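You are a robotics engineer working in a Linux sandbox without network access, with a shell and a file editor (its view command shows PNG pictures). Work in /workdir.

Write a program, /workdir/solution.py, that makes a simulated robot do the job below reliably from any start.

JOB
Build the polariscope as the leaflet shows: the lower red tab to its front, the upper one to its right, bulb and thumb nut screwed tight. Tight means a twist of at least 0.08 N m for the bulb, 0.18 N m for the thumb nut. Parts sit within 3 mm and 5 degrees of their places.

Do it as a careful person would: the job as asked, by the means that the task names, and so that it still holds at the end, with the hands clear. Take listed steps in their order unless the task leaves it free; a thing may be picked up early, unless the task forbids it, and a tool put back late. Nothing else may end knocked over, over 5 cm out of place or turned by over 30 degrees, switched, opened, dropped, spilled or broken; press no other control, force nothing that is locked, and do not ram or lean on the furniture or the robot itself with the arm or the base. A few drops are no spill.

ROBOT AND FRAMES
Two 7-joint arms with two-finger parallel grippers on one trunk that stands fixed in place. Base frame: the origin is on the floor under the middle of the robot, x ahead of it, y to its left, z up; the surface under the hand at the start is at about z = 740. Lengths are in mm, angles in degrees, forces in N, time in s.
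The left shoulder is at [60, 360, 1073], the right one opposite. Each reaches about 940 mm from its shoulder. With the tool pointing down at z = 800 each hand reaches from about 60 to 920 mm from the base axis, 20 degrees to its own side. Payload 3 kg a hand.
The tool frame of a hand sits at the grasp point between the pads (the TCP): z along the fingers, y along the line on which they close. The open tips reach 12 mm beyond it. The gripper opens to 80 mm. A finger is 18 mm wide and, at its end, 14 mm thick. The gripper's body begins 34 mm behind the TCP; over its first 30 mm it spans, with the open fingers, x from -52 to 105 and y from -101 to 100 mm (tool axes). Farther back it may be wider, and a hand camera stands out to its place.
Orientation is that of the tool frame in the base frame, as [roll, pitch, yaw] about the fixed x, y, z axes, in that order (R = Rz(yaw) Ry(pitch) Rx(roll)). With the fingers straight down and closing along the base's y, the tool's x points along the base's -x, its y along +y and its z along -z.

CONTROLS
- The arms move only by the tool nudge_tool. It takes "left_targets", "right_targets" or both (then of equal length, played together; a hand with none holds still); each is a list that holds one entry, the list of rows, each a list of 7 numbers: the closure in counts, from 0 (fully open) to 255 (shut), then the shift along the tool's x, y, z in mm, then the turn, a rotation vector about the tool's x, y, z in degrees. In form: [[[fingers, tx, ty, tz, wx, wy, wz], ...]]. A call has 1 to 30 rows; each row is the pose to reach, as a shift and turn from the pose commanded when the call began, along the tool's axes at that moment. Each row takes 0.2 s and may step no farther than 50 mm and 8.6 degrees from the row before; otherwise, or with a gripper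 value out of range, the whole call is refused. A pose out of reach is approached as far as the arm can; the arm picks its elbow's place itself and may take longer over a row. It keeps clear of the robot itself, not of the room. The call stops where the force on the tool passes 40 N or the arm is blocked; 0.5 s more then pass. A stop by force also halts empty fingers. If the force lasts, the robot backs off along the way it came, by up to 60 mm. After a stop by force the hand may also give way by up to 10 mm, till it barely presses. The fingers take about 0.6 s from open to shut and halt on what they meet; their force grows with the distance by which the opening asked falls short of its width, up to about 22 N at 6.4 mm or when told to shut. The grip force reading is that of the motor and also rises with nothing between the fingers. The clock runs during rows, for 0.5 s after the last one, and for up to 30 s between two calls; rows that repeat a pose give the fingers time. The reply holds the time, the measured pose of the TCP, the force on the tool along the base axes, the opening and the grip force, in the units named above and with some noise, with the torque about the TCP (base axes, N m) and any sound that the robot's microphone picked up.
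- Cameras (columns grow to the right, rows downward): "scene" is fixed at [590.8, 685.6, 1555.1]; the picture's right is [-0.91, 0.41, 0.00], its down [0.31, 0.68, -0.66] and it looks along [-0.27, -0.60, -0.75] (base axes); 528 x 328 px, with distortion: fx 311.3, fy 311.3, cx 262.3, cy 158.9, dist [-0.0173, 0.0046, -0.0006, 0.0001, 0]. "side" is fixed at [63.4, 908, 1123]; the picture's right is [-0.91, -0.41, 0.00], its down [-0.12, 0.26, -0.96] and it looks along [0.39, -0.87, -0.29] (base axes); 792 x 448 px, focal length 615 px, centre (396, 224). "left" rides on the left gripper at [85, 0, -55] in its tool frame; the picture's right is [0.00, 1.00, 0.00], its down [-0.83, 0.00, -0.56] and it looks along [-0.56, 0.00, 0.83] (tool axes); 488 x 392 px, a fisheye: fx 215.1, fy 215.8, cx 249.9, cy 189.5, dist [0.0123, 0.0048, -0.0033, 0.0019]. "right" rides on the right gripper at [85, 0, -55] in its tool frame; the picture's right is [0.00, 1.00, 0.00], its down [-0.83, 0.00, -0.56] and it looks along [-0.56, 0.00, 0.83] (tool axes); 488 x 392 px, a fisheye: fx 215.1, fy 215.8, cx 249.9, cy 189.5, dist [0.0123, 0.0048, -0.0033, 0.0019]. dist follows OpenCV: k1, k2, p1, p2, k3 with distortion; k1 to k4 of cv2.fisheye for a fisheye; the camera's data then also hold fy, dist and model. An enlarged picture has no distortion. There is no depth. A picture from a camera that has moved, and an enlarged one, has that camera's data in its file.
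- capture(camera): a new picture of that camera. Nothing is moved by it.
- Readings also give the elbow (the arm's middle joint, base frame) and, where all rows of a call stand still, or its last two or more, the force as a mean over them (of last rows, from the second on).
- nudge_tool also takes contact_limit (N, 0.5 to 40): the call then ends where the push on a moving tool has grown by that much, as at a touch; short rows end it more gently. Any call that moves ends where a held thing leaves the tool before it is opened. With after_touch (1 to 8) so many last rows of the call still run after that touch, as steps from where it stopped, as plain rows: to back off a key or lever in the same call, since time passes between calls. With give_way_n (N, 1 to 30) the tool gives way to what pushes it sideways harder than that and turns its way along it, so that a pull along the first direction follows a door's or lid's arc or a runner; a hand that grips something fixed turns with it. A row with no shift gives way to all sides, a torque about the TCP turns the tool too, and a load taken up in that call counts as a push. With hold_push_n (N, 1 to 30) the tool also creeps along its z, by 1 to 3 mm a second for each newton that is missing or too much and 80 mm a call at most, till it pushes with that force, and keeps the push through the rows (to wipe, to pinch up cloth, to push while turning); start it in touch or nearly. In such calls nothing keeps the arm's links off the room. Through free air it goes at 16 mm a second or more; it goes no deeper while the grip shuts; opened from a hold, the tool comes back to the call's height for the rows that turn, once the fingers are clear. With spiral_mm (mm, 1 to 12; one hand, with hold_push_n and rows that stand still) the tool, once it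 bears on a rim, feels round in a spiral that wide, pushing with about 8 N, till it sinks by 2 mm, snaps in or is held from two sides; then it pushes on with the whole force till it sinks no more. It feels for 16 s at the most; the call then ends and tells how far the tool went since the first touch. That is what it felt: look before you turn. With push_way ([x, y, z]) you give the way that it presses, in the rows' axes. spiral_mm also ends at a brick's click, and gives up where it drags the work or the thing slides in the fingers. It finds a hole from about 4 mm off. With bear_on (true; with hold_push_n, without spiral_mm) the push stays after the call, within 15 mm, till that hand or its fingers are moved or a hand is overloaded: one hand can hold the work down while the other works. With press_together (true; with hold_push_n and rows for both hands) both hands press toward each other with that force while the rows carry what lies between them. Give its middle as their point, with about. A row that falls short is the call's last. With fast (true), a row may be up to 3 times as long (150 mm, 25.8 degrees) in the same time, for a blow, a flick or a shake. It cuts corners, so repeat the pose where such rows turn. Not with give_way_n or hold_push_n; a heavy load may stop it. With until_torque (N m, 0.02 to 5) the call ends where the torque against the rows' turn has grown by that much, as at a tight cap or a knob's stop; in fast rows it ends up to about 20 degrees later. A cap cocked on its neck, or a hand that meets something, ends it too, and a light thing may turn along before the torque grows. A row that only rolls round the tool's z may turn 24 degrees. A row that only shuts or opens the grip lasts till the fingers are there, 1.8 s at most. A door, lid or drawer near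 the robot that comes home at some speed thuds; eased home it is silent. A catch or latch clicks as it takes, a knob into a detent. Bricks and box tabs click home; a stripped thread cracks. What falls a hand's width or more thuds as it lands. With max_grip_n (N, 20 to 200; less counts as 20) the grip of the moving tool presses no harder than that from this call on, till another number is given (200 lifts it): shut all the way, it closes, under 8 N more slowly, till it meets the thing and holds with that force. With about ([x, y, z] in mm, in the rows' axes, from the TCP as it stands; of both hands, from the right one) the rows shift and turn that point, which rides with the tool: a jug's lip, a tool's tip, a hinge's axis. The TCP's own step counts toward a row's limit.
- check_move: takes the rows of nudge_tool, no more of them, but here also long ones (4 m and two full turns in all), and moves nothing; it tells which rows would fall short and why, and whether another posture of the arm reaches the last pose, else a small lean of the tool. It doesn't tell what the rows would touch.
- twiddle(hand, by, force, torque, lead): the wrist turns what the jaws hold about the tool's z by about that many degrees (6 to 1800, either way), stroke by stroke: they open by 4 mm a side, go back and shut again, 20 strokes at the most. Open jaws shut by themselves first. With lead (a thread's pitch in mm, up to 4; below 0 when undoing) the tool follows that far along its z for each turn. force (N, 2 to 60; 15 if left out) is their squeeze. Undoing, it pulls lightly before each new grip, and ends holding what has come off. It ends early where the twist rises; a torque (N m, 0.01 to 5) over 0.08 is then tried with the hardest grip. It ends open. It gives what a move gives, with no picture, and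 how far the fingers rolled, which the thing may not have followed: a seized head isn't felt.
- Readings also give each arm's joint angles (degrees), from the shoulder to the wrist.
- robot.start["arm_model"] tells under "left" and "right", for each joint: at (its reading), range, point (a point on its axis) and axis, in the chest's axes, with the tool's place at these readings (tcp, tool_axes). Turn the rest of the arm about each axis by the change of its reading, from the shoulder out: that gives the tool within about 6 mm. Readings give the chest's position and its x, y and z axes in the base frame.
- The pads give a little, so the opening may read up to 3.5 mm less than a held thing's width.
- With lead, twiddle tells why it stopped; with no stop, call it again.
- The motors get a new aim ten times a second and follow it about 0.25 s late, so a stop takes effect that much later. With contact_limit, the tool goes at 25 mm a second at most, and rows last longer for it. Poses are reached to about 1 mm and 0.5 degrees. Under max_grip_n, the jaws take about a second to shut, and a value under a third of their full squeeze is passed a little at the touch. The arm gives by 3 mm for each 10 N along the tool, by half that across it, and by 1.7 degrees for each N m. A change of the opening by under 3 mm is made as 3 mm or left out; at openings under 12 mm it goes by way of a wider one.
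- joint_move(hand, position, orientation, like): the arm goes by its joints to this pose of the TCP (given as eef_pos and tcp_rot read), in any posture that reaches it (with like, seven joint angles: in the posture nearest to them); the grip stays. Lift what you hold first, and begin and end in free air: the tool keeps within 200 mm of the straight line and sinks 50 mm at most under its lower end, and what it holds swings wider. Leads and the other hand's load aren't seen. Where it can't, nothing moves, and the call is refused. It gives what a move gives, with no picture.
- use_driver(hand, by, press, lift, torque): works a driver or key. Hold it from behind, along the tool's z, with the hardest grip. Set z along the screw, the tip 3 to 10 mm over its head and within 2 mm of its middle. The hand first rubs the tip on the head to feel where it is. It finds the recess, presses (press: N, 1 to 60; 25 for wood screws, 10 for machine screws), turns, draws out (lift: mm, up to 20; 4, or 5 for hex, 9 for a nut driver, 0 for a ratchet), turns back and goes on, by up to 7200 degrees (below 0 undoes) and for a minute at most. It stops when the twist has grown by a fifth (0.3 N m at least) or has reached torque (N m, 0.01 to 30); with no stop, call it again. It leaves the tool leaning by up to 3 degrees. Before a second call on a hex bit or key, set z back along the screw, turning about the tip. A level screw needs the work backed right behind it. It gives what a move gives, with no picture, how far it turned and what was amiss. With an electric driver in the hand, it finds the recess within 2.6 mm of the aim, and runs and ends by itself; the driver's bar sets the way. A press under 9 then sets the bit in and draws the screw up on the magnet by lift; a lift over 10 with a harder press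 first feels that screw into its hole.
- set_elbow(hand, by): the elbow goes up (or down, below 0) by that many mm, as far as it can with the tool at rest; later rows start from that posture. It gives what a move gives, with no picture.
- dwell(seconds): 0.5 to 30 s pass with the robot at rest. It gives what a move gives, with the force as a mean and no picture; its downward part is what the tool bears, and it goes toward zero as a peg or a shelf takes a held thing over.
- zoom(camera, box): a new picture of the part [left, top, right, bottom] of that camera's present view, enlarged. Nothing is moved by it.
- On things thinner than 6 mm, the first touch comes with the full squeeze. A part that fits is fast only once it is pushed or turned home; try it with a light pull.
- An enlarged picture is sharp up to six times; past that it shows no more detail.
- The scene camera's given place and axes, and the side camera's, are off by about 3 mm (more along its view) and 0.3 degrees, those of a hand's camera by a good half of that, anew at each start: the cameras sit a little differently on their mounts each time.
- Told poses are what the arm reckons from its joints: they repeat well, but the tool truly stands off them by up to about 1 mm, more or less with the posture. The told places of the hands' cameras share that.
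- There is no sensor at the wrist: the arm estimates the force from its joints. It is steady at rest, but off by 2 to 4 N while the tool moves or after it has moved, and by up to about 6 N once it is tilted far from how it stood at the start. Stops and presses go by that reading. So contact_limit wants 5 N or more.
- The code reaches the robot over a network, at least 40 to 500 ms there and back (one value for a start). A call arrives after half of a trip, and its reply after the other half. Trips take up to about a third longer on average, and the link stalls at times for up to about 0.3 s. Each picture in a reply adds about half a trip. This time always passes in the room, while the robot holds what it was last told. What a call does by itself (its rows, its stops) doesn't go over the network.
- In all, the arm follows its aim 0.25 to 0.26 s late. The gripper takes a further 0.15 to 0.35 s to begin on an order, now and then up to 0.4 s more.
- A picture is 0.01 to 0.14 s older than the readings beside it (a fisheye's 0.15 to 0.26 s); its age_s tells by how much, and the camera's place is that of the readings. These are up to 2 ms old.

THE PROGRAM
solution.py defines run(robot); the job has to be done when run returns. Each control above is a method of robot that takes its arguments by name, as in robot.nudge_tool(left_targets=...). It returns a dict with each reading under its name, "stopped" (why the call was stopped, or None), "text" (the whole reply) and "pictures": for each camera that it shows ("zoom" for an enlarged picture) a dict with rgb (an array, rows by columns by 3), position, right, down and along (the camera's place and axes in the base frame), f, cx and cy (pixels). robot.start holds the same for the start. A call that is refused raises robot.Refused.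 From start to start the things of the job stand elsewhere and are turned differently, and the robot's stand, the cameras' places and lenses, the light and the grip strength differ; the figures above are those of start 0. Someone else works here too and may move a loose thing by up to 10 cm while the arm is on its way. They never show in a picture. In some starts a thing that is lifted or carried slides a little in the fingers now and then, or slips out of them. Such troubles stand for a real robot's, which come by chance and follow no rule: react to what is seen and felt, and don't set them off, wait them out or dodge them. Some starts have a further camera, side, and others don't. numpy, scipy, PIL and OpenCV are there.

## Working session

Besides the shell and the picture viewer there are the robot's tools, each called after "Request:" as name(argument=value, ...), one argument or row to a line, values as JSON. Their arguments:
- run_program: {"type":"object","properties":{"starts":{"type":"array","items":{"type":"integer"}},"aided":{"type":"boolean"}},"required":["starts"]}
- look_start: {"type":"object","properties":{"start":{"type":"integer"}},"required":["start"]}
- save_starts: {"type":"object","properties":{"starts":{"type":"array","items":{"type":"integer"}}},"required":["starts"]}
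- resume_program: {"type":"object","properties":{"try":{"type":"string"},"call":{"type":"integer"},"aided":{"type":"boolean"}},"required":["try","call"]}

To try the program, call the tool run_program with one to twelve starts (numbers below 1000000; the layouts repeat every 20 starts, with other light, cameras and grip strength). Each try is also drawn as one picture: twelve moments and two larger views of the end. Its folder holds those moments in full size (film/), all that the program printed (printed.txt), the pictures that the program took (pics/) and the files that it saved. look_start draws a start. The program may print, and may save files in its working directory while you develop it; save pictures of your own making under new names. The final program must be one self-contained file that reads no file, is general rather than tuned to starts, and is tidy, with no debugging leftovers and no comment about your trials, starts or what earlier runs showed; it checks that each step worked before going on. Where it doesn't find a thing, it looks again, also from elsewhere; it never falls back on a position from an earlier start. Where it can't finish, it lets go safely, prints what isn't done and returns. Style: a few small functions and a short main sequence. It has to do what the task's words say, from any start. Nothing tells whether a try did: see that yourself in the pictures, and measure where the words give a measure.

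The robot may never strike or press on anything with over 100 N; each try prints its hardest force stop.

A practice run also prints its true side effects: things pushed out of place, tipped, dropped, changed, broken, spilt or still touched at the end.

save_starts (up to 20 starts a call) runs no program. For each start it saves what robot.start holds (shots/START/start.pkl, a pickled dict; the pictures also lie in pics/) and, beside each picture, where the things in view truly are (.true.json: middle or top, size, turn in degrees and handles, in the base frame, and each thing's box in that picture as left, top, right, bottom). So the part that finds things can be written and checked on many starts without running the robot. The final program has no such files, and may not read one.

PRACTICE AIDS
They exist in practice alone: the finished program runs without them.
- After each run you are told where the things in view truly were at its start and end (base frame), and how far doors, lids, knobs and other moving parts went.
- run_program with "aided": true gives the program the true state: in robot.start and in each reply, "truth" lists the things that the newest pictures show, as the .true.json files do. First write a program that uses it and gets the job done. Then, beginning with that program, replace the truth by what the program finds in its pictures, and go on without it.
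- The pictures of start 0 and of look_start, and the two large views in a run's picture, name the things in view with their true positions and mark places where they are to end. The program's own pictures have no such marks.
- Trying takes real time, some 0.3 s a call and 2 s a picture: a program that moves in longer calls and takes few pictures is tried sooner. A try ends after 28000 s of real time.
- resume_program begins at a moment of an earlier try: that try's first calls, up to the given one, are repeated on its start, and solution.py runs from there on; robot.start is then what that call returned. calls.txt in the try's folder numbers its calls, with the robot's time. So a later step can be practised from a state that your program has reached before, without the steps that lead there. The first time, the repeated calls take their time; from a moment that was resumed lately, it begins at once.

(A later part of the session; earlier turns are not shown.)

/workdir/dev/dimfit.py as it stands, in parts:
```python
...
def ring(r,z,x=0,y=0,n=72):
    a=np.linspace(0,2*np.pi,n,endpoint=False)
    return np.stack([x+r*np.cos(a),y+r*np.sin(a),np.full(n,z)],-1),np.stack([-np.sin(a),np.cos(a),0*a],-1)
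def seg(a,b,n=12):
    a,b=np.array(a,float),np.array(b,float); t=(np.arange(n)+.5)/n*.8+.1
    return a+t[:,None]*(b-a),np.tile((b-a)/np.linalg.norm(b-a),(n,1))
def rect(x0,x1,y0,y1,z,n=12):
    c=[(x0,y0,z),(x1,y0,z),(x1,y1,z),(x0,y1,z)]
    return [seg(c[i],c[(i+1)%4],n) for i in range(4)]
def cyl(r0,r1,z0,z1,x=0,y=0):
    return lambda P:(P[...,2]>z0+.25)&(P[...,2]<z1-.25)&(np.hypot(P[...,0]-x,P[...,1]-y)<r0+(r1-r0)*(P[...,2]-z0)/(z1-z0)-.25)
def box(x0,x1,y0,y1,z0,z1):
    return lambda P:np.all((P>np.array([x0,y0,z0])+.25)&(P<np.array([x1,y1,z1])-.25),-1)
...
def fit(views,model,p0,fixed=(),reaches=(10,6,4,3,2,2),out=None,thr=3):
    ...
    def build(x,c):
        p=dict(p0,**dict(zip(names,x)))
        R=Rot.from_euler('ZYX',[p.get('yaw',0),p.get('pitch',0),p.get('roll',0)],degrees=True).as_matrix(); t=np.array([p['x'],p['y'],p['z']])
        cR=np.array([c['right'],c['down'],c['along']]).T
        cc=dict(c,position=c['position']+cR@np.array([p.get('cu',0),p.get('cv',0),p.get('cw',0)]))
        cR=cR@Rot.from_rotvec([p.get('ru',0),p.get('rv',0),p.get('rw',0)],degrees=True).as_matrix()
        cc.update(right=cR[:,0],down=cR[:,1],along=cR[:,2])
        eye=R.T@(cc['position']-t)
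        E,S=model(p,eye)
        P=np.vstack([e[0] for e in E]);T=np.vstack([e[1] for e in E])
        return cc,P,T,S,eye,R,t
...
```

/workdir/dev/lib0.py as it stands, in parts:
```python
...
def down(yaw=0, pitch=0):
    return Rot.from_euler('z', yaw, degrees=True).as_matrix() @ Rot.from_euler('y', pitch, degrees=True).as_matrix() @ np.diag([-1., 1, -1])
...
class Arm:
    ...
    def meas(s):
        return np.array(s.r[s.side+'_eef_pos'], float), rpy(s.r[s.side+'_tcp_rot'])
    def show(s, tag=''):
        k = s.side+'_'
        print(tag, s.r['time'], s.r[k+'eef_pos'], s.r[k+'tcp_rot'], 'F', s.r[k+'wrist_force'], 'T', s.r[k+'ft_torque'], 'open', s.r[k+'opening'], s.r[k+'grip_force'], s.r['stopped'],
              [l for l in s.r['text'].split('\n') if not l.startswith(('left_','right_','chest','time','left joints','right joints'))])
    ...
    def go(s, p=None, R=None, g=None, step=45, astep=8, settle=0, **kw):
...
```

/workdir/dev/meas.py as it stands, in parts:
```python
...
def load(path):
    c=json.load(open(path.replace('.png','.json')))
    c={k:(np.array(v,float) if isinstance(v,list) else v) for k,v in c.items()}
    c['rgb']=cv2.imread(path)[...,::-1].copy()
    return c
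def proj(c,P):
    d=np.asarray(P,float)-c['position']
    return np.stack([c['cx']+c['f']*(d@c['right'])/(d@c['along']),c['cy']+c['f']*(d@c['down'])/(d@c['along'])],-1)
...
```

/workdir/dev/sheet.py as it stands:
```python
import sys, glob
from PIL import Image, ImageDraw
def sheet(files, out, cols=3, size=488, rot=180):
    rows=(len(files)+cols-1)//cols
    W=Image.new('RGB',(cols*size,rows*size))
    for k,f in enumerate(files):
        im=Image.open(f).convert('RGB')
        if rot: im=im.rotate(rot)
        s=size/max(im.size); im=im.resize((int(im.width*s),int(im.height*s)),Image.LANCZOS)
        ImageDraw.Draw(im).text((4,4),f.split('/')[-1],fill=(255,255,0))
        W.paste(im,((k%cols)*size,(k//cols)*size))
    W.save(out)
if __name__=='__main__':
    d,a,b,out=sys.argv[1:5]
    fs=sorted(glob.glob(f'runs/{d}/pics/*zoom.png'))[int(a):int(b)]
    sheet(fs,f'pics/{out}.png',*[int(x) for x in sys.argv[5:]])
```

```bash
cd /workdir; cut -c1-230 runs/010_start17/printed.txt | grep -v -E '^(lifted|at pick|released)' | head -48
```

```text
twiddle {'by': 140, 'force': 15, 'torque': 0.15, 'lead': 2.8} 160.9 [494.7, -29.1, 815.5] [-179.9, 0.0, 125.0] F [-0.1, -1.8, -1.7] T [0.25, 0.0, 0.0] open 39.4 0.1 the twist at the wrist rose to the torque asked for ['fingers rol
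gripped 176.1 [600.8, 115.9, 784.2] [-179.9, -0.1, -180.0] F [0.2, -3.6, 1.0] T [0.27, 0.0, 0.11] open 57.3 24.7 None []
hover 184.3 [494.9, -30.4, 879.9] [-180.0, -0.1, 179.9] F [0.0, -2.9, -0.2] T [0.07, -0.03, 0.17] open 57.3 25.2 None []
down to 818.0 189.3 [495.7, -30.3, 818.2] [-180.0, -0.1, 179.9] F [-0.1, -1.7, 3.7] T [0.01, 0.04, 0.27] open 57.3 24.8 None []
    lamp housing [([496.0, -30.0, 805.0], -150.0, 0, [774.0, 835.0])]
gripped 205.0 [471.0, 131.1, 753.6] [180.0, -0.1, 179.9] F [1.9, -2.9, 3.4] T [0.2, 0.32, 0.08] open 56.9 25.3 None []
hover 214.5 [494.6, -30.3, 863.8] [180.0, -0.1, 179.9] F [2.0, -1.8, -2.7] T [0.0, 0.26, 0.09] open 56.9 24.5 None []
resync 216.9 [494.8, -31.1, 843.5] [180.0, -0.1, 179.9] F [-0.6, -1.9, 1.7] T [0.09, -0.02, 0.16] open 56.9 25.5 stopped in row 8 (left hand): the force on the tool changed by as much as was asked; the commanded pose now lies on t
down to 843.5 216.9 [494.8, -31.1, 843.5] [180.0, -0.1, 179.9] F [-0.6, -1.9, 1.7] T [0.09, -0.02, 0.16] open 56.9 25.5 stopped in row 8 (left hand): the force on the tool changed by as much as was asked; the commanded pose now li
    diffuser ring [([495.0, -31.0, 839.0], 154.0, 0, [830.0, 847.0])]
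gripped 233.2 [365.7, 180.4, 753.5] [180.0, 0.1, 96.1] F [1.9, -1.8, -1.1] T [0.1, 0.34, 0.32] open 57.3 24.9 None []
hover 242.6 [495.7, -29.6, 875.5] [-179.9, 0.0, -179.9] F [-1.3, -2.0, 0.3] T [0.11, -0.19, 0.05] open 57.3 25.1 None []
resync 245.1 [496.0, -30.6, 857.1] [-179.9, 0.1, -179.9] F [0.4, -1.6, 1.8] T [0.08, 0.08, 0.19] open 57.3 24.9 stopped in row 8 (left hand): the force on the tool changed by as much as was asked; the commanded pose now lies on th
down to 855.5 245.1 [496.0, -30.6, 857.1] [-179.9, 0.1, -179.9] F [0.4, -1.6, 1.8] T [0.08, 0.08, 0.19] open 57.3 24.9 stopped in row 8 (left hand): the force on the tool changed by as much as was asked; the commanded pose now lie
    polarising filter [([490.0, -30.0, 853.0], -90.0, 4, [842.0, 864.0]), ([379.0, -189.0, 749.0], 17.0, 0, [740.0, 757.0])]
gripped 261.0 [629.8, 237.7, 754.1] [179.9, 0.0, -180.0] F [1.6, -0.9, 1.7] T [0.05, 0.17, 0.2] open 57.3 25.0 None []
hover 269.4 [495.0, -30.2, 887.3] [179.8, 0.0, -180.0] F [1.0, -1.5, -0.3] T [0.0, 0.06, 0.1] open 57.3 24.3 None []
resync 271.9 [495.6, -30.6, 868.6] [179.9, 0.0, -180.0] F [1.7, -2.9, 1.4] T [0.21, 0.31, 0.18] open 57.3 24.9 stopped in row 8 (left hand): the force on the tool changed by as much as was asked; the commanded pose now lies on the
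down to 867.5 271.9 [495.6, -30.6, 868.6] [179.9, 0.0, -180.0] F [1.7, -2.9, 1.4] T [0.21, 0.31, 0.18] open 57.3 24.9 stopped in row 8 (left hand): the force on the tool changed by as much as was asked; the commanded pose now lies
    stage ring [([496.0, -30.0, 861.0], -88.0, 2, [854.0, 868.0])]
gripped 289.8 [558.1, -299.0, 783.0] [179.7, 20.2, 179.7] F [0.9, 0.2, -0.5] T [-0.07, 0.18, 0.18] open 11.7 25.5 None []
hover 299.0 [457.8, -72.3, 840.7] [179.6, 20.1, -131.3] F [0.3, 0.4, -0.9] T [0.14, 0.04, 0.09] open 11.7 24.4 None []
resync 301.0 [457.9, -72.8, 825.3] [179.6, 20.1, -131.3] F [1.2, 1.4, -0.8] T [-0.02, 0.15, 0.0] open 11.7 24.8 stopped in row 7 (right hand): the force on the tool changed by as much as was asked; the commanded pose now lies on t
down to 811.0 301.0 [457.9, -72.8, 825.3] [179.6, 20.1, -131.3] F [1.2, 1.4, -0.8] T [-0.02, 0.15, 0.0] open 11.7 24.8 stopped in row 7 (right hand): the force on the tool changed by as much as was asked; the commanded pose now li
    conoscope rod [([458.0, -73.0, 807.0], -32.0, 0, [774.0, 840.0])]
gripped 317.8 [540.4, -175.9, 898.5] [-179.9, 0.2, -171.8] F [-0.4, -1.1, 0.6] T [0.05, -0.05, 0.26] open 17.6 24.7 None []
hover 326.5 [565.3, -29.7, 971.1] [-179.9, 0.3, -179.9] F [0.2, -0.7, -1.7] T [0.07, 0.06, 0.11] open 17.6 25.1 None []
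resync 330.9 [565.7, -29.3, 926.8] [-180.0, 0.4, -179.9] F [-0.1, -1.1, 0.8] T [0.24, 0.0, 0.09] open 17.6 25.2 stopped in row 17 (right hand): the force on the tool changed by as much as was asked; the commanded pose now lies on 
down to 926.0 330.9 [565.7, -29.3, 926.8] [-180.0, 0.4, -179.9] F [-0.1, -1.1, 0.8] T [0.24, 0.0, 0.09] open 17.6 25.2 stopped in row 17 (right hand): the force on the tool changed by as much as was asked; the commanded pose now l
    square column [([565.0, -30.0, 861.0], -90.0, 0, [774.0, 948.0])]
resync 339.6 [420.7, -303.5, 1023.4] [-180.0, -0.1, -179.6] F [-0.7, -0.9, -0.1] T [0.2, 0.03, -0.04] open 32.4 0.1 stopped in row 8 (right hand): the arm was blocked (forearm on something outside); the commanded pose is now the m
gripped 352.2 [453.7, 250.4, 755.5] [-179.9, 0.0, 32.0] F [-0.3, -1.1, 1.5] T [-0.06, 0.01, 0.12] open 28.1 24.7 None ['stops so far: 1']
hover 360.4 [564.6, -30.4, 974.8] [-179.8, 0.1, -0.1] F [0.1, -1.0, -0.9] T [0.04, 0.12, 0.06] open 28.1 24.9 None ['stops so far: 1']
resync 364.5 [564.4, -30.7, 931.4] [-179.8, 0.1, -0.1] F [1.3, -4.4, 3.3] T [0.33, 0.23, 0.24] open 28.1 24.4 stopped in row 16 (left hand): the force on the tool changed by as much as was asked; the commanded pose now lies on the
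down to 930.0 364.5 [564.4, -30.7, 931.4] [-179.8, 0.1, -0.1] F [1.3, -4.4, 3.3] T [0.33, 0.23, 0.24] open 28.1 24.4 stopped in row 16 (left hand): the force on the tool changed by as much as was asked; the commanded pose now lies
    filter arm [([609.0, -30.0, 928.0], 90.0, 2, [913.0, 943.0])]
resync 380.1 [459.7, -390.2, 1004.6] [179.8, -0.5, -179.5] F [-0.2, -0.8, 0.0] T [0.09, 0.11, -0.01] open 32.4 0.0 stopped in row 3 (right hand): the arm was blocked (forearm on something outside); the commanded pose is now the me
resync 382.9 [466.8, -407.2, 850.6] [-179.9, -0.6, -180.0] F [-0.2, -1.7, -0.8] T [0.18, 0.14, 0.1] open 46.4 0.0 stopped in row 6 (right hand): the arm was blocked; the commanded pose is now the measured one ['the right forearm l
resync 385.0 [467.8, -409.8, 836.4] [-179.9, -0.5, 179.9] F [-0.3, -2.0, -1.4] T [0.17, 0.06, 0.01] open 46.4 0.0 stopped in row 3 (right hand): the arm was blocked; the commanded pose is now the measured one ['the right forearm l
gripped 386.6 [467.5, -409.6, 836.5] [-179.9, -0.5, -180.0] F [0.2, -1.9, -0.9] T [0.18, 0.09, 0.03] open 0.0 19.0 None ['hardest press of base, trunk or arm so far: 35 N', 'stops so far: 4']
resync 389.8 [469.7, -412.1, 794.5] [-179.8, -0.6, -180.0] F [1.1, -0.9, -2.2] T [0.23, 0.14, 0.02] open 0.0 19.7 stopped in row 6 (right hand): the arm was blocked (forearm on something outside); the commanded pose is now the mea
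resync 390.5 [469.2, -411.2, 795.3] [-179.9, -0.6, -180.0] F [0.0, -1.7, -1.5] T [0.27, -0.03, -0.02] open 0.0 20.2 stopped in row 2 (right hand): the arm was blocked (forearm on something outside); the commanded pose is now the m
hover 396.0 [564.8, -30.6, 980.1] [179.8, 0.1, -140.2] F [-0.1, -0.9, -1.2] T [0.12, 0.12, 0.09] open 0.0 19.9 None ['hardest press of base, trunk or arm so far: 49 N', 'stops so far: 6']
resync 398.6 [565.7, -29.5, 961.1] [179.8, 0.1, -140.2] F [0.0, -0.4, -0.4] T [-0.03, 0.12, 0.04] open 0.0 20.2 stopped in row 9 (right hand): the force on the tool changed by as much as was asked; the commanded pose now lies on t
down to 955.0 398.6 [565.7, -29.5, 961.1] [179.8, 0.1, -140.2] F [0.0, -0.4, -0.4] T [-0.03, 0.12, 0.04] open 0.0 20.2 stopped in row 9 (right hand): the force on the tool changed by as much as was asked; the commanded pose now li
twiddle {'by': 1500, 'force': 15, 'torque': 0.26, 'lead': 1} 400.6 [565.7, -29.6, 961.1] [179.8, 0.1, -140.2] F [0.2, -0.4, -1.1] T [-0.02, 0.11, 0.0] open 0.0 19.3 the jaws are shut, and hold nothing ['hardest press of base, trun
    thumb nut [([470.0, -412.0, 748.0], -37.0, 0, [740.0, 756.0])]
gripped 412.1 [377.1, -185.0, 753.7] [-179.6, -0.2, -117.8] F [0.1, -0.7, 0.3] T [0.14, 0.04, 0.14] open 57.3 24.8 None ['hardest press of base, trunk or arm so far: 49 N', 'stops so far: 6']
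```

View /workdir/runs/010_start17/film.png

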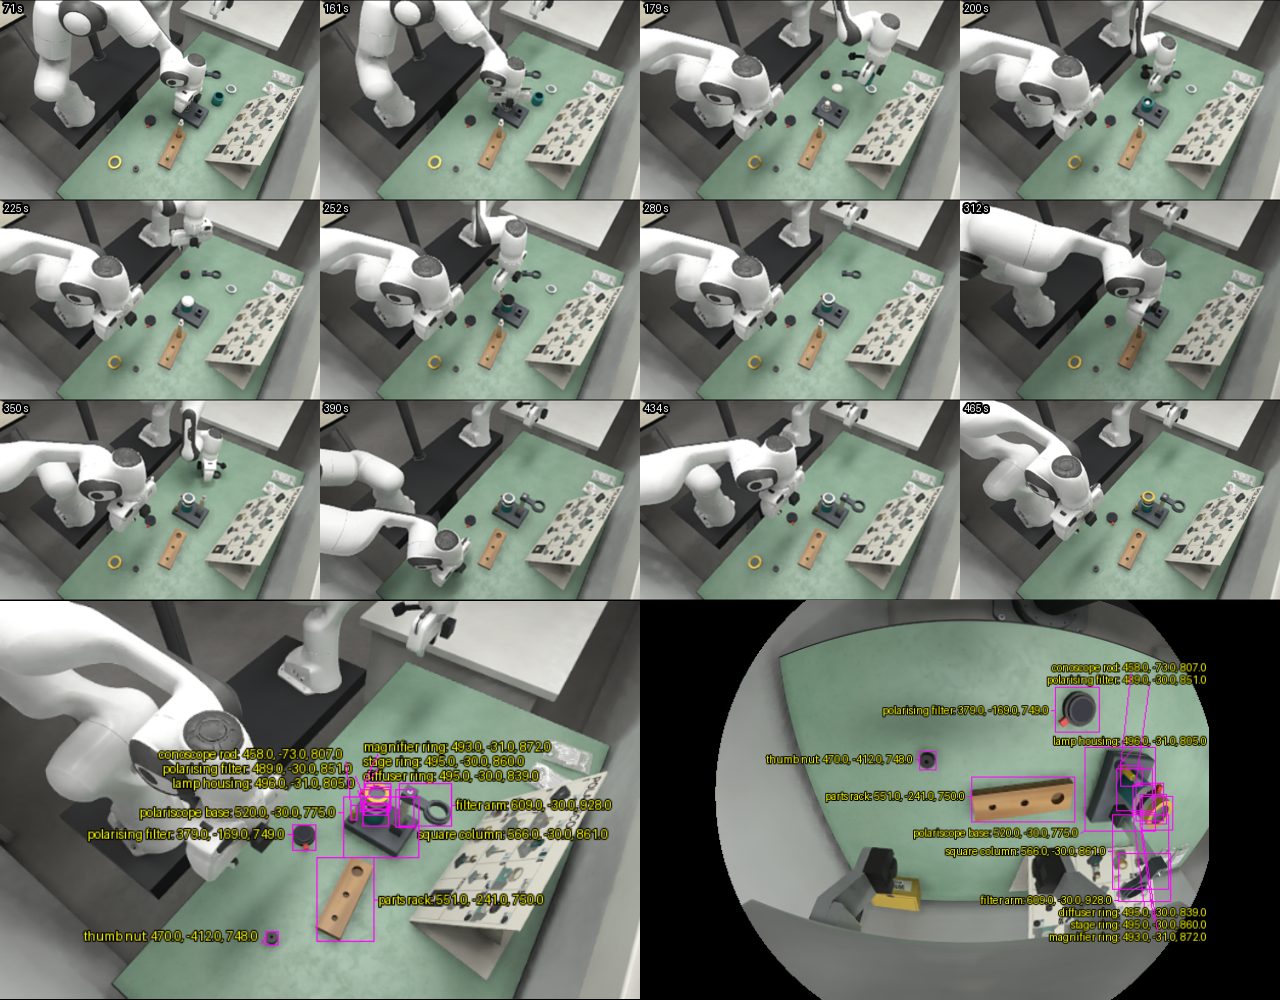

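```bash
cd /workdir; ls runs/010_start17/pics/*zoom.png | xargs -n1 basename | tr '\n' ' '; python3 - <<'EOF'
import sys,glob; sys.path.insert(0,'dev')
from sheet import sheet
fs=sorted(glob.glob('runs/010_start17/pics/*zoom.png'))
fs=fs[-24:]
sheet([f for f in fs][:16],'pics/a.png',4,340)
EOF
```

```text
081_zoom.png 088_zoom.png 102_zoom.png 108_zoom.png 122_zoom.png 128_zoom.png 142_zoom.png 148_zoom.png 163_zoom.png 170_zoom.png 181_zoom.png 182_zoom.png 186_zoom.png 193_zoom.png 207_zoom.png 215_zoom.png 229_zoom.png 232_zoom.png 246_zoom.png 252_zoom.png 265_zoom.png 272_zoom.png 275_zoom.png 
```

View /workdir/pics/a.png

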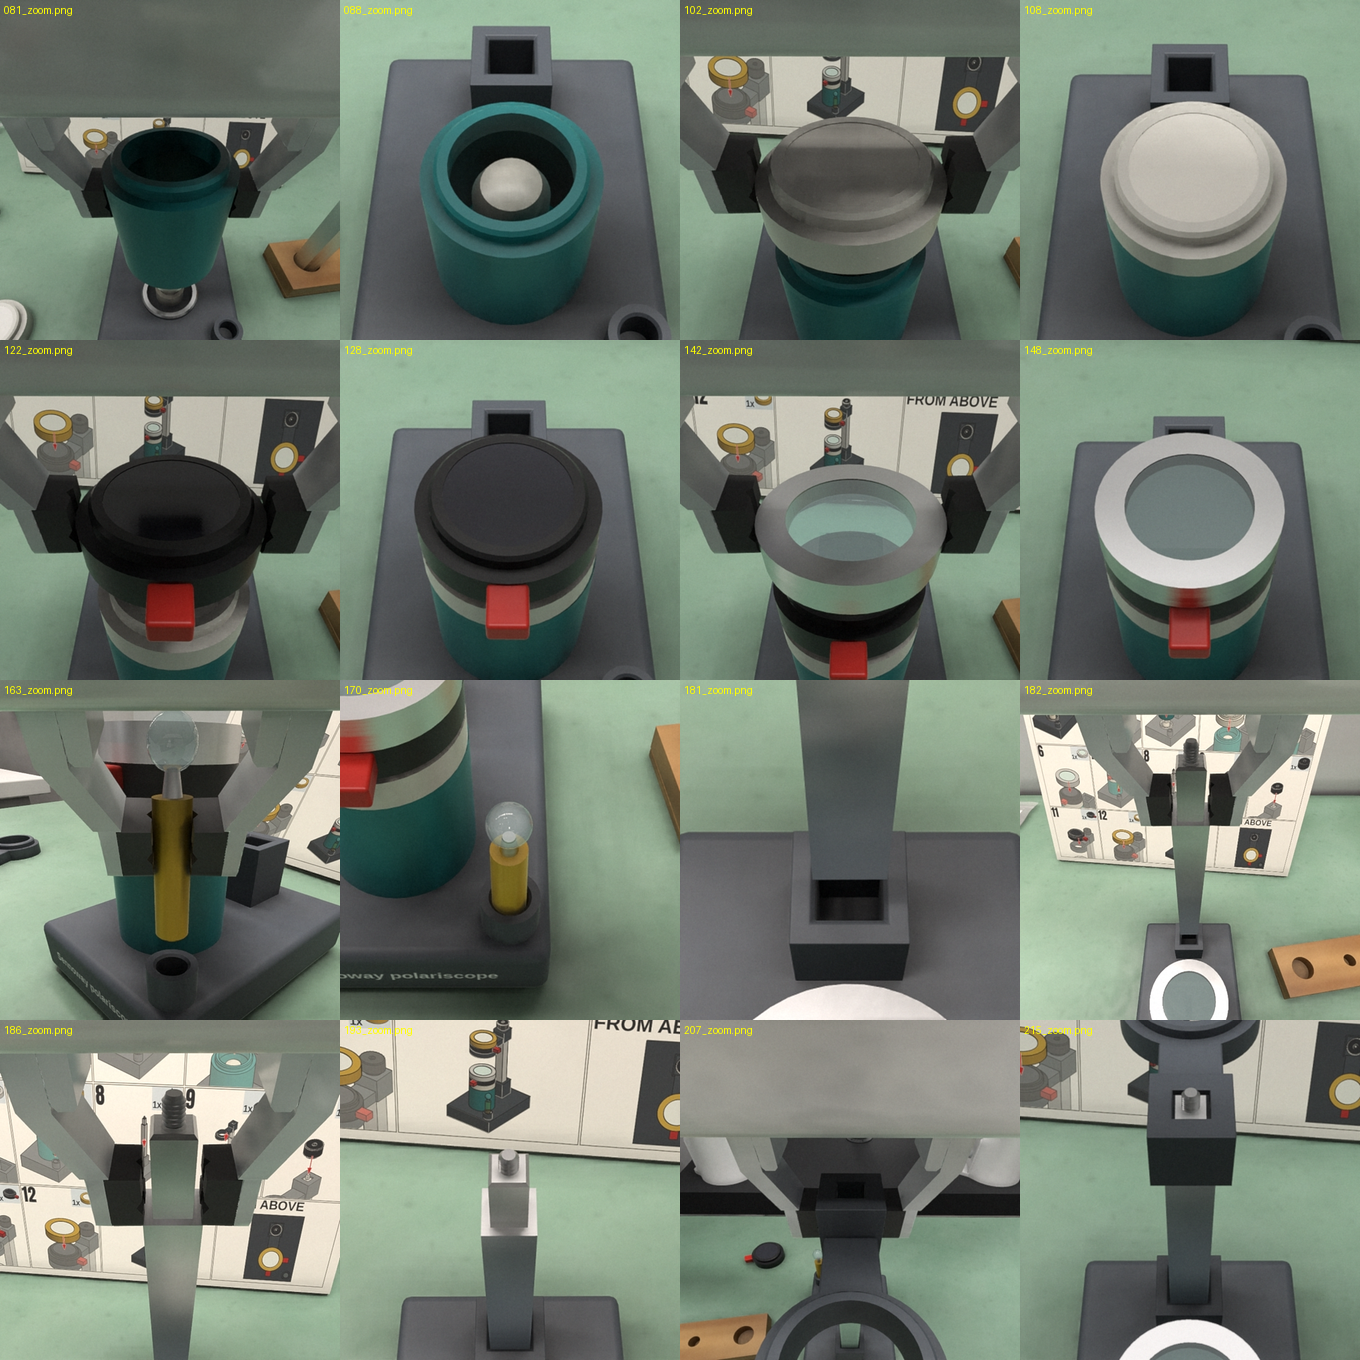

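```bash
cd /workdir; cat >> dev/dimfit.py <<'EOF'
def sil(r0,r1,z0,z1,eye,x=0,y=0,n=10):
    e=eye[:2]-[x,y]; D=np.linalg.norm(e); a=np.arctan2(e[1],e[0]); b=np.arccos(np.clip((r0+(r1-r0)*(eye[2]-z0)/(z1-z0))/D,-1,1))
    return [seg((x+r0*np.cos(a+s*b),y+r0*np.sin(a+s*b),z0),(x+r1*np.cos(a+s*b),y+r1*np.sin(a+s*b),z1),n) for s in (-1,1)]
EOF
cat > dev/d3.py <<'EOF'
from dimfit import *
d='runs/007_start17/pics/'
def V(*ids): return [load(d+f'0{i}_zoom.png') for i in ids]
CAL=dict(cu=0,cv=0,cw=0)
def bulb(p,eye):
    prof=[(p['rn'],p['z1']),(p['R'],p['z2']),(p['R'],p['z3']),(p['rt'],52)]
    E=[ring(p['rt'],52),ring(p['R'],p['z3']),ring(p['R'],p['z2']),ring(p['rf'],p['z0'],n=36)]+sil(p['rs'],p['rs'],3,16,eye); S=[cyl(p['rs'],p['rs'],1,p['z1'])]
    for (r0,z0),(r1,z1) in zip(prof,prof[1:]): E+=sil(r0,r1,z0,z1,eye); S.append(cyl(r0,r1,z0-.25,z1+.25))
    return E,S
B=dict(x=550.3,y=-241,z=746,rn=7,z1=18,R=13,z2=26,z3=46,rt=9.5,rs=6.8,rf=6,z0=0,**CAL)
p=fit(V(10,13,15),bulb,B,fixed=[k for k in B if k not in ('x','y','cu','cv','cw')],reaches=(12,8,6))
p=fit(V(10,13,15),bulb,p,fixed=('z','rn','z1','rs','rf','z0'),reaches=(6,4,3,2))
CAL={k:p[k] for k in CAL}
def col(p,eye):
    E=rect(-9,9,-9,9,p['sh'])+rect(-p['t'],p['t'],-p['t'],p['t'],p['tz'])+rect(-p['u'],p['u'],-p['u'],p['u'],p['uz'])+[ring(p['r'],174,n=24)]
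    E+=[seg((a*9,b*9,20),(a*9,b*9,p['sh']),20) for a in (-1,1) for b in (-1,1)]+[seg((a*p['t'],b*p['t'],p['sh']),(a*p['t'],b*p['t'],p['tz'])) for a in (-1,1) for b in (-1,1)]
    return E,[box(-9,9,-9,9,0,p['sh']),box(-p['t'],p['t'],-p['t'],p['t'],0,p['tz']),cyl(3,3,160,173.5)]
C=dict(x=541,y=-176,z=746,yaw=8,sh=140,t=6,tz=163,u=5,uz=164,r=2.3,**CAL)
p=fit(V(25,28,30),col,C,fixed=[k for k in C if k not in ('x','y','yaw')],reaches=(12,8,6))
p=fit(V(25,28,30),col,p,fixed=list(CAL),reaches=(8,6,4,3,2),out='pics/a.png')
def rod(p,eye):
    return [ring(p['r'],p['h'],n=36),ring(p['r'],15,n=36)]+sil(p['r'],p['r'],16,p['h'],eye),[cyl(p['r'],p['r'],0,p['h'])]
D=dict(x=559,y=-300,z=746,r=6,h=46,**CAL)
p=fit(V(18,20,23),rod,D,fixed=list(CAL)+['z'],reaches=(12,8,6,4,3,2))
N=dict(x=470,y=-412,z=740,r=12.7,h=16,ri=3,**CAL)
p=fit(V(36,39),lambda p,e:([ring(p['r'],p['h']),ring(p['ri'],p['h'],n=36),ring(p['r'],0)],[cyl(p['r'],p['r'],0,p['h'])]),N,fixed=list(CAL),reaches=(12,8,6,4,3))
d='runs/003_start0/pics/'
B=dict(B,x=399-26*np.cos(np.radians(188)),y=-134-26*np.sin(np.radians(188)),z=753,yaw=188,pitch=90,cu=0,cv=0,cw=0)
p=fit(V(59),bulb,B,fixed=[k for k in B if k not in ('x','y','yaw')],reaches=(20,12,8,6))
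p=fit(V(59),bulb,p,fixed=list(CAL)+['R','pitch'],reaches=(8,6,4,3,2),out='pics/b.png')
import cv2
a=cv2.imread('pics/a.png'); b=cv2.imread('pics/b.png'); a[732:,732:]=b[:,:732]; cv2.imwrite('pics/a.png',cv2.resize(a,None,fx=.75,fy=.75,interpolation=cv2.INTER_AREA))
EOF
python3 dev/d3.py
```

```text
x=550.30(0.02) y=-240.27(0.02) cu=0.10(0.02) cv=1.80(0.01) cw=-2.75(0.04) | med 1.57
x=550.35(0.01) y=-240.17(0.01) R=13.04(0.01) z2=28.10(0.03) z3=45.91(0.04) rt=10.04(0.01) cu=0.05(0.01) cv=2.25(0.01) cw=-3.51(0.05) | med 0.19
x=540.91(0.01) y=-176.24(0.01) yaw=8.48(0.13) | med 1.81
x=540.66(0.01) y=-176.53(0.01) z=746.29(0.03) yaw=8.61(0.11) sh=144.17(0.04) t=6.35(0.01) tz=161.81(0.04) u=5.30(0.02) uz=162.45(0.04) r=1.99(0.01) | med 0.15
x=559.25(0.02) y=-299.51(0.02) r=5.98(0.01) h=47.76(0.05) | med 0.46
x=469.49(0.01) y=-412.54(0.01) z=741.13(0.10) r=12.95(0.01) h=15.70(0.10) ri=2.97(0.01) | med 0.69
x=425.37(0.01) y=-128.71(0.03) yaw=188.45(0.05) | med 0.45
x=425.26(0.03) y=-128.67(0.03) z=751.22(0.26) rn=5.98(1.62) z1=18.73(2.03) z2=27.74(0.08) z3=46.02(0.06) rt=9.97(0.05) rs=6.85(0.03) rf=6.00(2.00) z0=0.00(2.00) yaw=188.45(0.05) | med 0.14
```

View /workdir/pics/a.png

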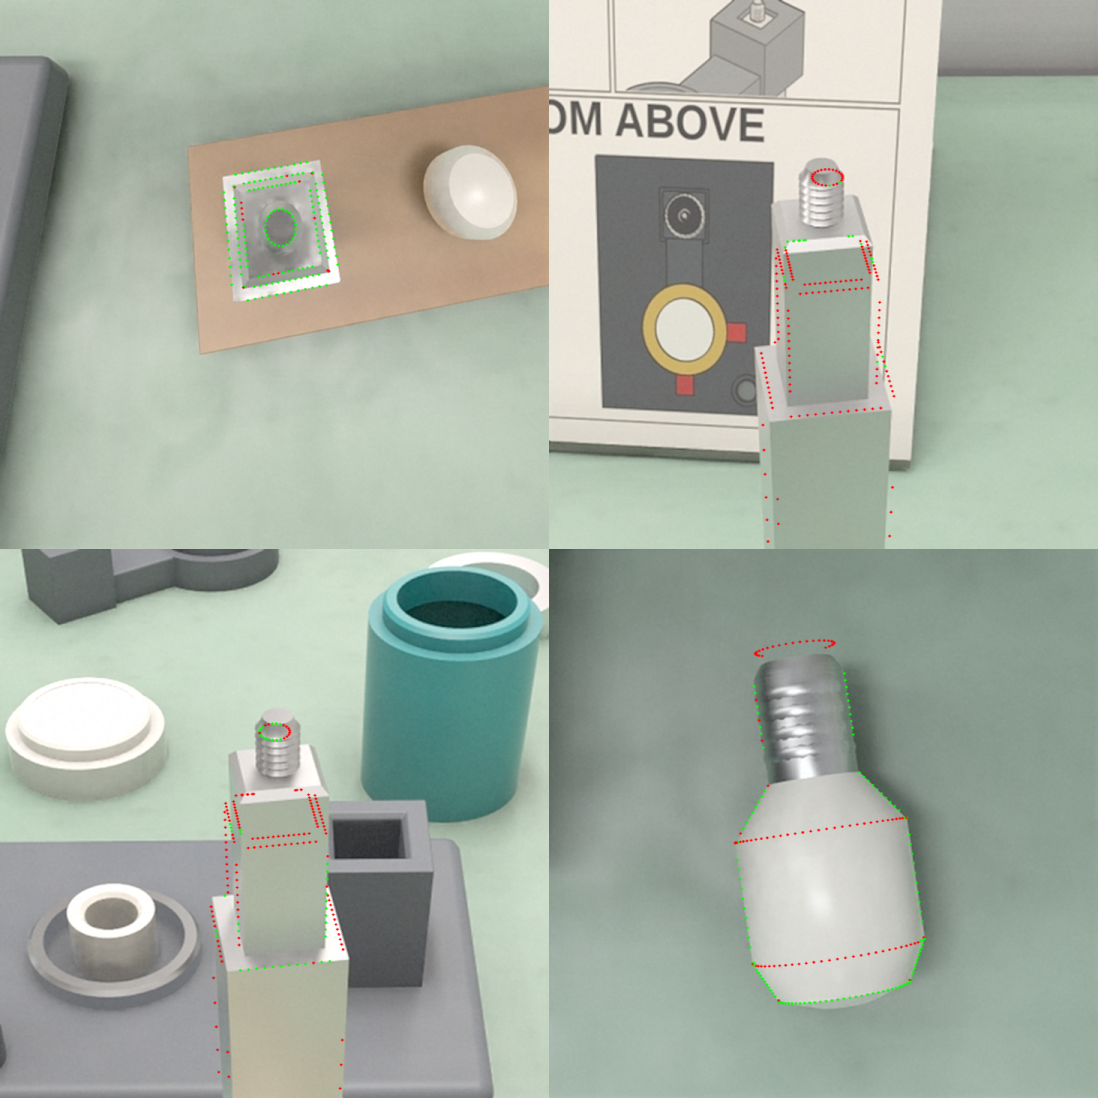

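```bash
cd /workdir; cat > dev/d4.py <<'EOF'
from dimfit import *
def front(c,P,half_w,z0,z1,k=12,depth=0):
    h=P[:2]-c['position'][:2]; h/=np.linalg.norm(h); r=np.array([h[1],-h[0],0])
    s=np.arange(-half_w,half_w,1/k); z=np.arange(z1,z0,-1/k)
    Q=np.array([*(P[:2]-h*depth),0])+s[None,:,None]*r+z[:,None,None]*np.array([0,0,1.])
    uv=proj(c,Q).astype(np.float32); im=cv2.remap((255*(c['rgb']/255)**.7).astype(np.uint8),uv[...,0],uv[...,1],cv2.INTER_CUBIC)
    for t in range(int(z0),int(z1),2):
        y=int((z1-t)*k); cv2.line(im,(0,y),(12 if t%10 else 30,y),(255,0,0),1)
        if t%10==0: cv2.putText(im,str(t),(32,y+4),0,.45,(255,0,0))
    for t in range(-14,15,2): x=int((t+half_w)*k); cv2.line(im,(x,0),(x,8 if t else 20),(255,0,0),1)
    return im
d='runs/007_start17/pics/'
c28,c50,c20=load(d+'028_zoom.png'),load(d+'050_zoom.png'),load(d+'020_zoom.png')
c163=load('runs/010_start17/pics/163_zoom.png')
ims=[front(c28,np.array([540.7,-176.5]),16,875,925,depth=0),front(c28,np.array([540.7,-176.5]),16,875,925,depth=6),front(c28,np.array([540.7,-176.5]),16,875,925,depth=9),
 front(c50,np.array([549.7,-240.8]),16,910,960),front(c163,np.array([457.8,-72.3]),16,825,875)]
cv2.imwrite('pics/a.png',np.hstack([i[:600,40:-40] if k else i[:600] for k,i in enumerate(ims)])[...,::-1])
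EOF
python3 dev/d4.py
```

```text
(no output)
```

View /workdir/pics/a.png

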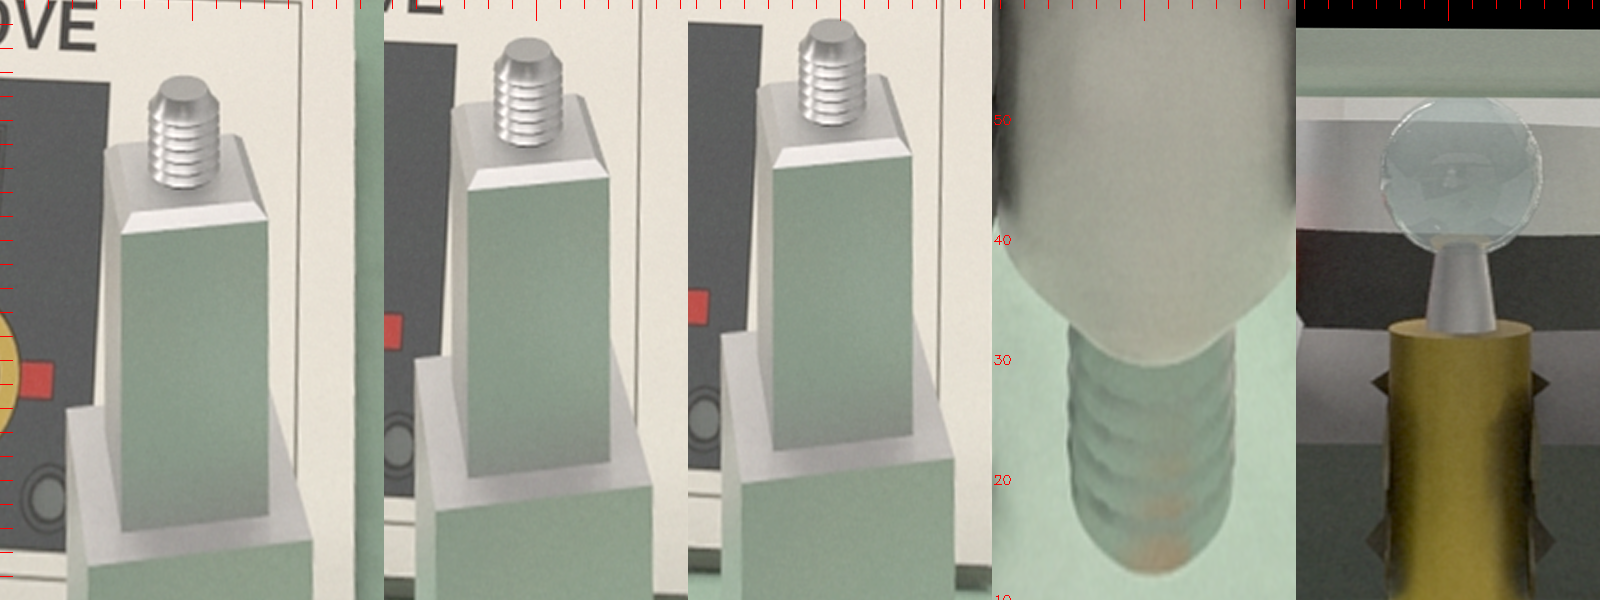

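```bash
cd /workdir; cat dev/lib0.py > solution.py; cat >> solution.py <<'EOF'

def el(R, tag):
    print(tag, R.r['time'], 'elbow', R.r['right_elbow'], 'q', R.r['right_joint angles'], R.meas()[0], R.r['stopped'])
def run(robot):
    R = Arm(robot, 'right')
    R.go([480,-30,1000], down(0)); el(R,'a')
    for trial,(yaw,P) in enumerate([(0,[480,-30,900]),(45,[500,0,930]),(-40,[450,-60,880])]):
        P = np.array(P, float); goal = down(yaw)
        R.go(P+[0,0,60], goal); R.go(P+[0,0,14], step=20, settle=1)
        out = []
        for h in (12, 10, 8, 6, 4, 2, 0):
            p, M = R.meas(); e = P-p; e[2] = 0
            w = Rot.from_matrix(goal@M.T).as_rotvec(degrees=True)
            out.append('(%.2f %.2f|%.2f %.2f %.2f)'%(*e[:2], *w))
            R.go([*(R.p+0.8*e)[:2], P[2]+h], Rot.from_rotvec(0.8*w, degrees=True).as_matrix()@R.R, settle=1)
        print(' '.join(out))
        out = []
        for h in range(4):
            R.go(R.p-[0,0,3], settle=1); out.append(str((P-R.meas()[0])[:2]))
        print('  on', ' '.join(out))
    R.go([480,-100,1000], down(49,-20)); el(R,'tilt')
    R.go([480,-100,900]); el(R,'tilt low')
    R.go([480,-100,1000], down(170)); el(R,'turn')
    R.go([400,-300,1000], down(90)); el(R,'back')
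    R.r = robot.set_elbow(hand='right', by=100); el(R,'set_elbow'); R.show()
    R.r = robot.set_elbow(hand='right', by=100); el(R,'set_elbow'); R.show()
    R.p, R.R = R.meas()
    R.go([400,-300,1000], down(-40)); el(R,'turn')
    q = list(R.r['right_joint angles']); az = np.degrees(np.arctan2(60,340))
    like = [az, q[1], 0, q[3], 0, q[5], az+40]
    R.r = robot.joint_move(hand='right', position=R.r['right_eef_pos'], orientation=R.r['right_tcp_rot'], like=like); el(R,'joint_move'); R.show()
    print(robot.check_move(right_targets=[[[0,-100,0,0,0,0,0],[0,-100,0,0,0,0,120],[0,-700,0,0,0,0,0]]]))
EOF
```

```text
(no output)
```

Request:
run_program(
  starts=[17],
  aided=true,
)

```text
start 17: the program ran to its end; ended at 62 s after 49 calls; force stops 0; side effects: none; picture: runs/011_start17/film.png
truly, at the start (base frame, mm): lamp housing middle [601.0, 116.0, 771.0], turned -150.0 degrees; diffuser ring middle [471.0, 131.0, 749.0], turned 154.0 degrees; polarising filter middle [365.0, 186.0, 749.0], turned -174.0 degrees; stage ring middle [630.0, 237.0, 746.0], turned -88.0 degrees; conoscope rod middle [559.0, -300.0, 779.0], turned -82.0 degrees; square column middle [541.0, -176.0, 833.0], turned -82.0 degrees; filter arm middle [491.0, 273.0, 753.0], turned 122.0 degrees; polarising filter middle [379.0, -189.0, 749.0], turned 17.0 degrees; magnifier ring middle [374.0, -444.0, 746.0], turned -5.0 degrees; bulb middle [550.0, -241.0, 772.0], turned -82.0 degrees; thumb nut middle [470.0, -412.0, 748.0], turned -37.0 degrees; parts rack middle [550.0, -241.0, 750.0], turned -82.0 degrees; polariscope base middle [520.0, -30.0, 775.0], turned -90.0 degrees; leaflet middle [812.0, -4.0, 873.0], turned -95.0 degrees
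truly, at the end (base frame, mm): lamp housing middle [601.0, 116.0, 771.0], turned -150.0 degrees; diffuser ring middle [471.0, 131.0, 749.0], turned 154.0 degrees; polarising filter middle [365.0, 186.0, 749.0], turned -174.0 degrees; stage ring middle [630.0, 237.0, 746.0], turned -88.0 degrees; conoscope rod middle [559.0, -300.0, 779.0], turned -82.0 degrees; square column middle [541.0, -176.0, 833.0], turned -82.0 degrees; filter arm middle [491.0, 273.0, 753.0], turned 122.0 degrees; polarising filter middle [379.0, -189.0, 749.0], turned 17.0 degrees; magnifier ring middle [374.0, -444.0, 746.0], turned -5.0 degrees; bulb middle [550.0, -241.0, 772.0], turned -82.0 degrees; thumb nut middle [470.0, -412.0, 748.0], turned -37.0 degrees; parts rack middle [550.0, -241.0, 750.0], turned -82.0 degrees; polariscope base middle [520.0, -30.0, 775.0], turned -90.0 degrees; leaflet middle [812.0, -4.0, 873.0], turned -95.0 degrees
-300.7, 999.7] [180.0, 0.3, 139.9] F [0.4, -1.0, 1.2] T [0.1, 0.13, 0.1] open 80.0 0.0 None []
{'stopped': None, 'text': 'right hand would fall short: row 3 (row 3: joint 1 at its end (1 is at the shoulder); short by 211.0 mm and 42.0 degrees; no clear posture reaches the last pose from here)', 'right hand would fall short': 'row 3 (row 3: joint 1 at its end (1 is at the shoulder); short by 211.0 mm and 42.0 degrees; no clear posture reaches the last pose from here)', 'truth': [{'name': 'lamp housing', 'centre': [601.0, 116.0, 771.0], 'size': [58.0, 58.0, 62.0], 'yaw': -150.0, 'tilt': 0, 'foot_top_z': [740.0, 801.0]}, {'name': 'diffuser ring', 'centre': [471.0, 131.0, 749.0], 'size': [58.0, 58.0, 18.0], 'yaw': 154.0, 'tilt': 0, 'foot_top_z': [740.0, 757.0]}, {'name': 'polarising filter', 'centre': [365.0, 186.0, 749.0], 'size': [58.0, 71.0,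 18.0], 'yaw': -174.0, 'tilt': 0, 'foot_top_z': [740.0, 757.0]}, {'name': 'stage ring', 'centre': [630.0, 237.0, 746.0], 'size': [58.0, 58.0, 12.0], 'yaw': -88.0, 'tilt': 0, 'foot_top_z': [740.0, 752.0]}, {'name': 'conoscope rod', 'centre': [559.0, -300.0, 779.0], 'size': [14.0, 14.0, 66.0], 'yaw': -82.0, 'tilt': 0, 'foot_top_z': [746.0, 812.0]}, {'name': 'square column', 'centre': [541.0, -176.0, 833.0], 'size': [18.0, 18.0, 174.0], 'yaw': -82.0, 'tilt': 0, 'foot_top_z': [746.0, 920.0]}, {'name': 'filter arm', 'centre': [491.0, 273.0, 753.0], 'size': [58.0, 113.0, 26.0], 'yaw': 122.0, 'tilt': 0, 'foot_top_z': [740.0, 766.0]}, {'name': 'polarising filter', 'centre': [379.0, -189.0, 749.0], 'size': [58.0, 71.0, 18.0], 'yaw': 17.0, 'tilt': 0, 'foot_top_z': [740.0, 757.0]}, {'name': 'magnifier ring', 'centre': [374.0, -444.0, 746.0], 'size': [58.0, 58.0, 12.0], 'yaw': -5.0, 'tilt': 0, 'foot_top_z': [740.0, 752.0]}, {'name': 'bulb', 'centre': [550.0, -241.0, 772.0], 'size': [26.0, 26.0, 52.0], 'yaw': -82.0, 'tilt': 0, 'foot_top_z': [746.0, 798.0]}, {'name': 'thumb nut', 'centre': [470.0, -412.0, 748.0], 'size': [26.0, 26.0, 16.0], 'yaw': -37.0, 'tilt': 0, 'foot_top_z': [740.0, 756.0]}, {'name': 'parts rack', 'centre': [550.0, -241.0, 750.0], 'size': [190.0, 60.0, 21.0], 'yaw': -82.0, 'tilt': 0, 'foot_top_z': [740.0, 761.0]}, {'name': 'polariscope base', 'centre': [520.0, -30.0, 775.0], 'size': [116.0, 156.0, 70.0], 'yaw': -90.0, 'tilt': 0, 'foot_top_z': [740.0, 810.0]}, {'name': 'leaflet', 'centre': [812.0, -4.0, 873.0], 'size': [420.0, 193.0, 265.0], 'yaw': -95.0, 'tilt': 0, 'foot_top_z': [740.0, 1005.0]}], 'pictures': {}}
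```

```bash
cd /workdir; cut -c1-420 runs/011_start17/printed.txt | head -14
```

```text
a 2.7 elbow [138.0, -305.8, 1385.0] q [12.5, 2.5, 25.7, 126.8, -1.4, 50.8, 38.9] [ 479.9  -31.1 1000.3] None
(-0.40 -0.30|-0.00 0.10 -0.20) (0.40 0.50|-0.00 0.00 0.30) (-0.40 0.00|0.00 0.00 -0.20) (-0.40 -0.10|0.00 0.00 -0.20) (0.50 0.40|0.00 -0.00 0.30) (-0.30 -0.10|0.00 0.10 0.30) (-0.20 -0.20|-0.00 0.10 -0.20)
  on [0.4 0.4] [0.6 0.2] [0.6 0.3] [0.5 0.5]
(-0.30 0.30|0.00 0.14 0.10) (0.30 -0.50|0.00 0.14 0.20) (-0.20 0.50|-0.00 0.14 -0.40) (-0.20 0.20|0.28 -0.28 0.20) (0.10 -0.20|-0.42 -0.14 0.20) (-0.20 0.50|-0.00 0.14 -0.40) (0.40 -0.40|0.00 0.14 0.20)
  on [ 0.  -0.2] [ 0.  -0.2] [-0.2 -0.3] [-0.2 -0.2]
(-0.40 0.10|-0.28 -0.03 -0.20) (-0.20 0.60|0.12 0.29 0.30) (0.10 -0.20|0.09 -0.21 -0.10) (0.40 -0.30|0.09 -0.21 -0.10) (-0.30 0.50|-0.23 0.19 -0.10) (-0.20 -0.30|0.09 -0.21 -0.10) (0.10 -0.20|0.01 -0.14 -0.10)
  on [-0.4  0.9] [-0.4  0.8] [-0.1  0.7] [-0.1  0.7]
tilt 47.2 elbow [76.2, -336.0, 1398.0] q [19.7, -10.3, 12.4, 147.8, 20.1, 24.1, -33.9] [ 479.6 -100.4 1000.2] None
tilt low 48.3 elbow [153.0, -302.8, 1381.0] q [21.4, 4.9, 13.5, 149.1, 31.2, 7.5, -44.5] [ 480.4 -101.   899.8] None
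turn 52.1 elbow [108.2, -325.0, 1394.1] q [19.1, -4.3, 12.5, 134.7, 1.0, 49.2, -139.1] [ 480.1 -100.9 1000.8] None
back 54.8 elbow [-36.1, -344.9, 1385.1] q [-0.1, -31.5, 10.6, 160.3, 7.2, 51.0, -85.5] [ 399.9 -300.7  999.7] None
set_elbow 55.7 elbow [-36.1, -344.9, 1385.1] q [-0.1, -31.5, 10.6, 160.2, 7.1, 51.1, -85.6] [ 399.9 -300.6  999.8] None
 55.7 [399.9, -300.6, 999.8] [-180.0, 0.0, -89.9] F [-0.2, -0.4, -0.8] T [0.16, 0.15, -0.09] open 80.0 0.1 None ['right hand out of reach, approached as far as the arm can: row 1']
set_elbow 56.5 elbow [-36.1, -344.9, 1385.1] q [-0.1, -31.5, 10.6, 160.2, 7.1, 51.0, -85.6] [ 399.9 -300.6  999.7] None
```

```bash
cd /workdir; cut -c1-300 runs/011_start17/printed.txt | sed -n 15,19p
```

```text
 56.5 [399.9, -300.6, 999.7] [-180.0, 0.0, -89.9] F [-0.1, -0.2, -0.9] T [0.13, 0.16, -0.09] open 80.0 0.1 None ['right hand out of reach, approached as far as the arm can: row 1']
turn 60.5 elbow [-46.0, -258.1, 1365.1] q [-24.8, -37.4, 36.2, 159.3, 25.8, 55.1, 30.3] [ 400.2 -300.2  999.8] None
joint_move 62.4 elbow [-29.0, -389.8, 1386.2] q [14.5, -31.2, -4.7, 160.5, -3.5, 50.5, 52.8] [ 400.1 -300.7  999.7] None
 62.4 [400.1, -300.7, 999.7] [180.0, 0.3, 139.9] F [0.4, -1.0, 1.2] T [0.1, 0.13, 0.1] open 80.0 0.0 None []
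{'stopped': None, 'text': 'right hand would fall short: row 3 (row 3: joint 1 at its end (1 is at the shoulder); short by 211.0 mm and 42.0 degrees; no clear posture reaches the last pose from here)', 'right hand would fall short': 'row 3 (row 3: joint 1 at its end (1 is at the shoulder); short by 2
```

```bash
cd /workdir; python3 - <<'EOF'
import sys; sys.path.insert(0,'dev')
from meas import *
c=load('runs/006_start0/pics/010_zoom.png')
im=cv2.resize((255*(c['rgb']/255)**.5).astype(np.uint8)[::-1,::-1][110:370,0:200],None,fx=3.5,fy=3.5,interpolation=cv2.INTER_CUBIC)
for x in range(0,200,20): cv2.putText(im,str(x),(int(x*3.5),12),0,.4,(255,0,0)); cv2.line(im,(int(x*3.5),0),(int(x*3.5),6),(255,0,0))
for y in range(120,370,20): cv2.putText(im,str(y),(8,int((y-110)*3.5)+4),0,.4,(255,0,0)); cv2.line(im,(0,int((y-110)*3.5)),(6,int((y-110)*3.5)),(255,0,0))
cv2.imwrite('pics/a.png',im[...,::-1])
print({k:v for k,v in c.items() if k!='rgb'})
EOF
```

```text
{'position': array([294.7, 388.1, 955.4]), 'right': array([ 0.9133,  0.4073, -0.0028]), 'down': array([ 0.3385, -0.7554,  0.5611]), 'along': array([ 0.2264, -0.5134, -0.8277]), 'f': 385.6, 'cx': 242.7, 'cy': 23.6, 'age_s': 0.226}
```

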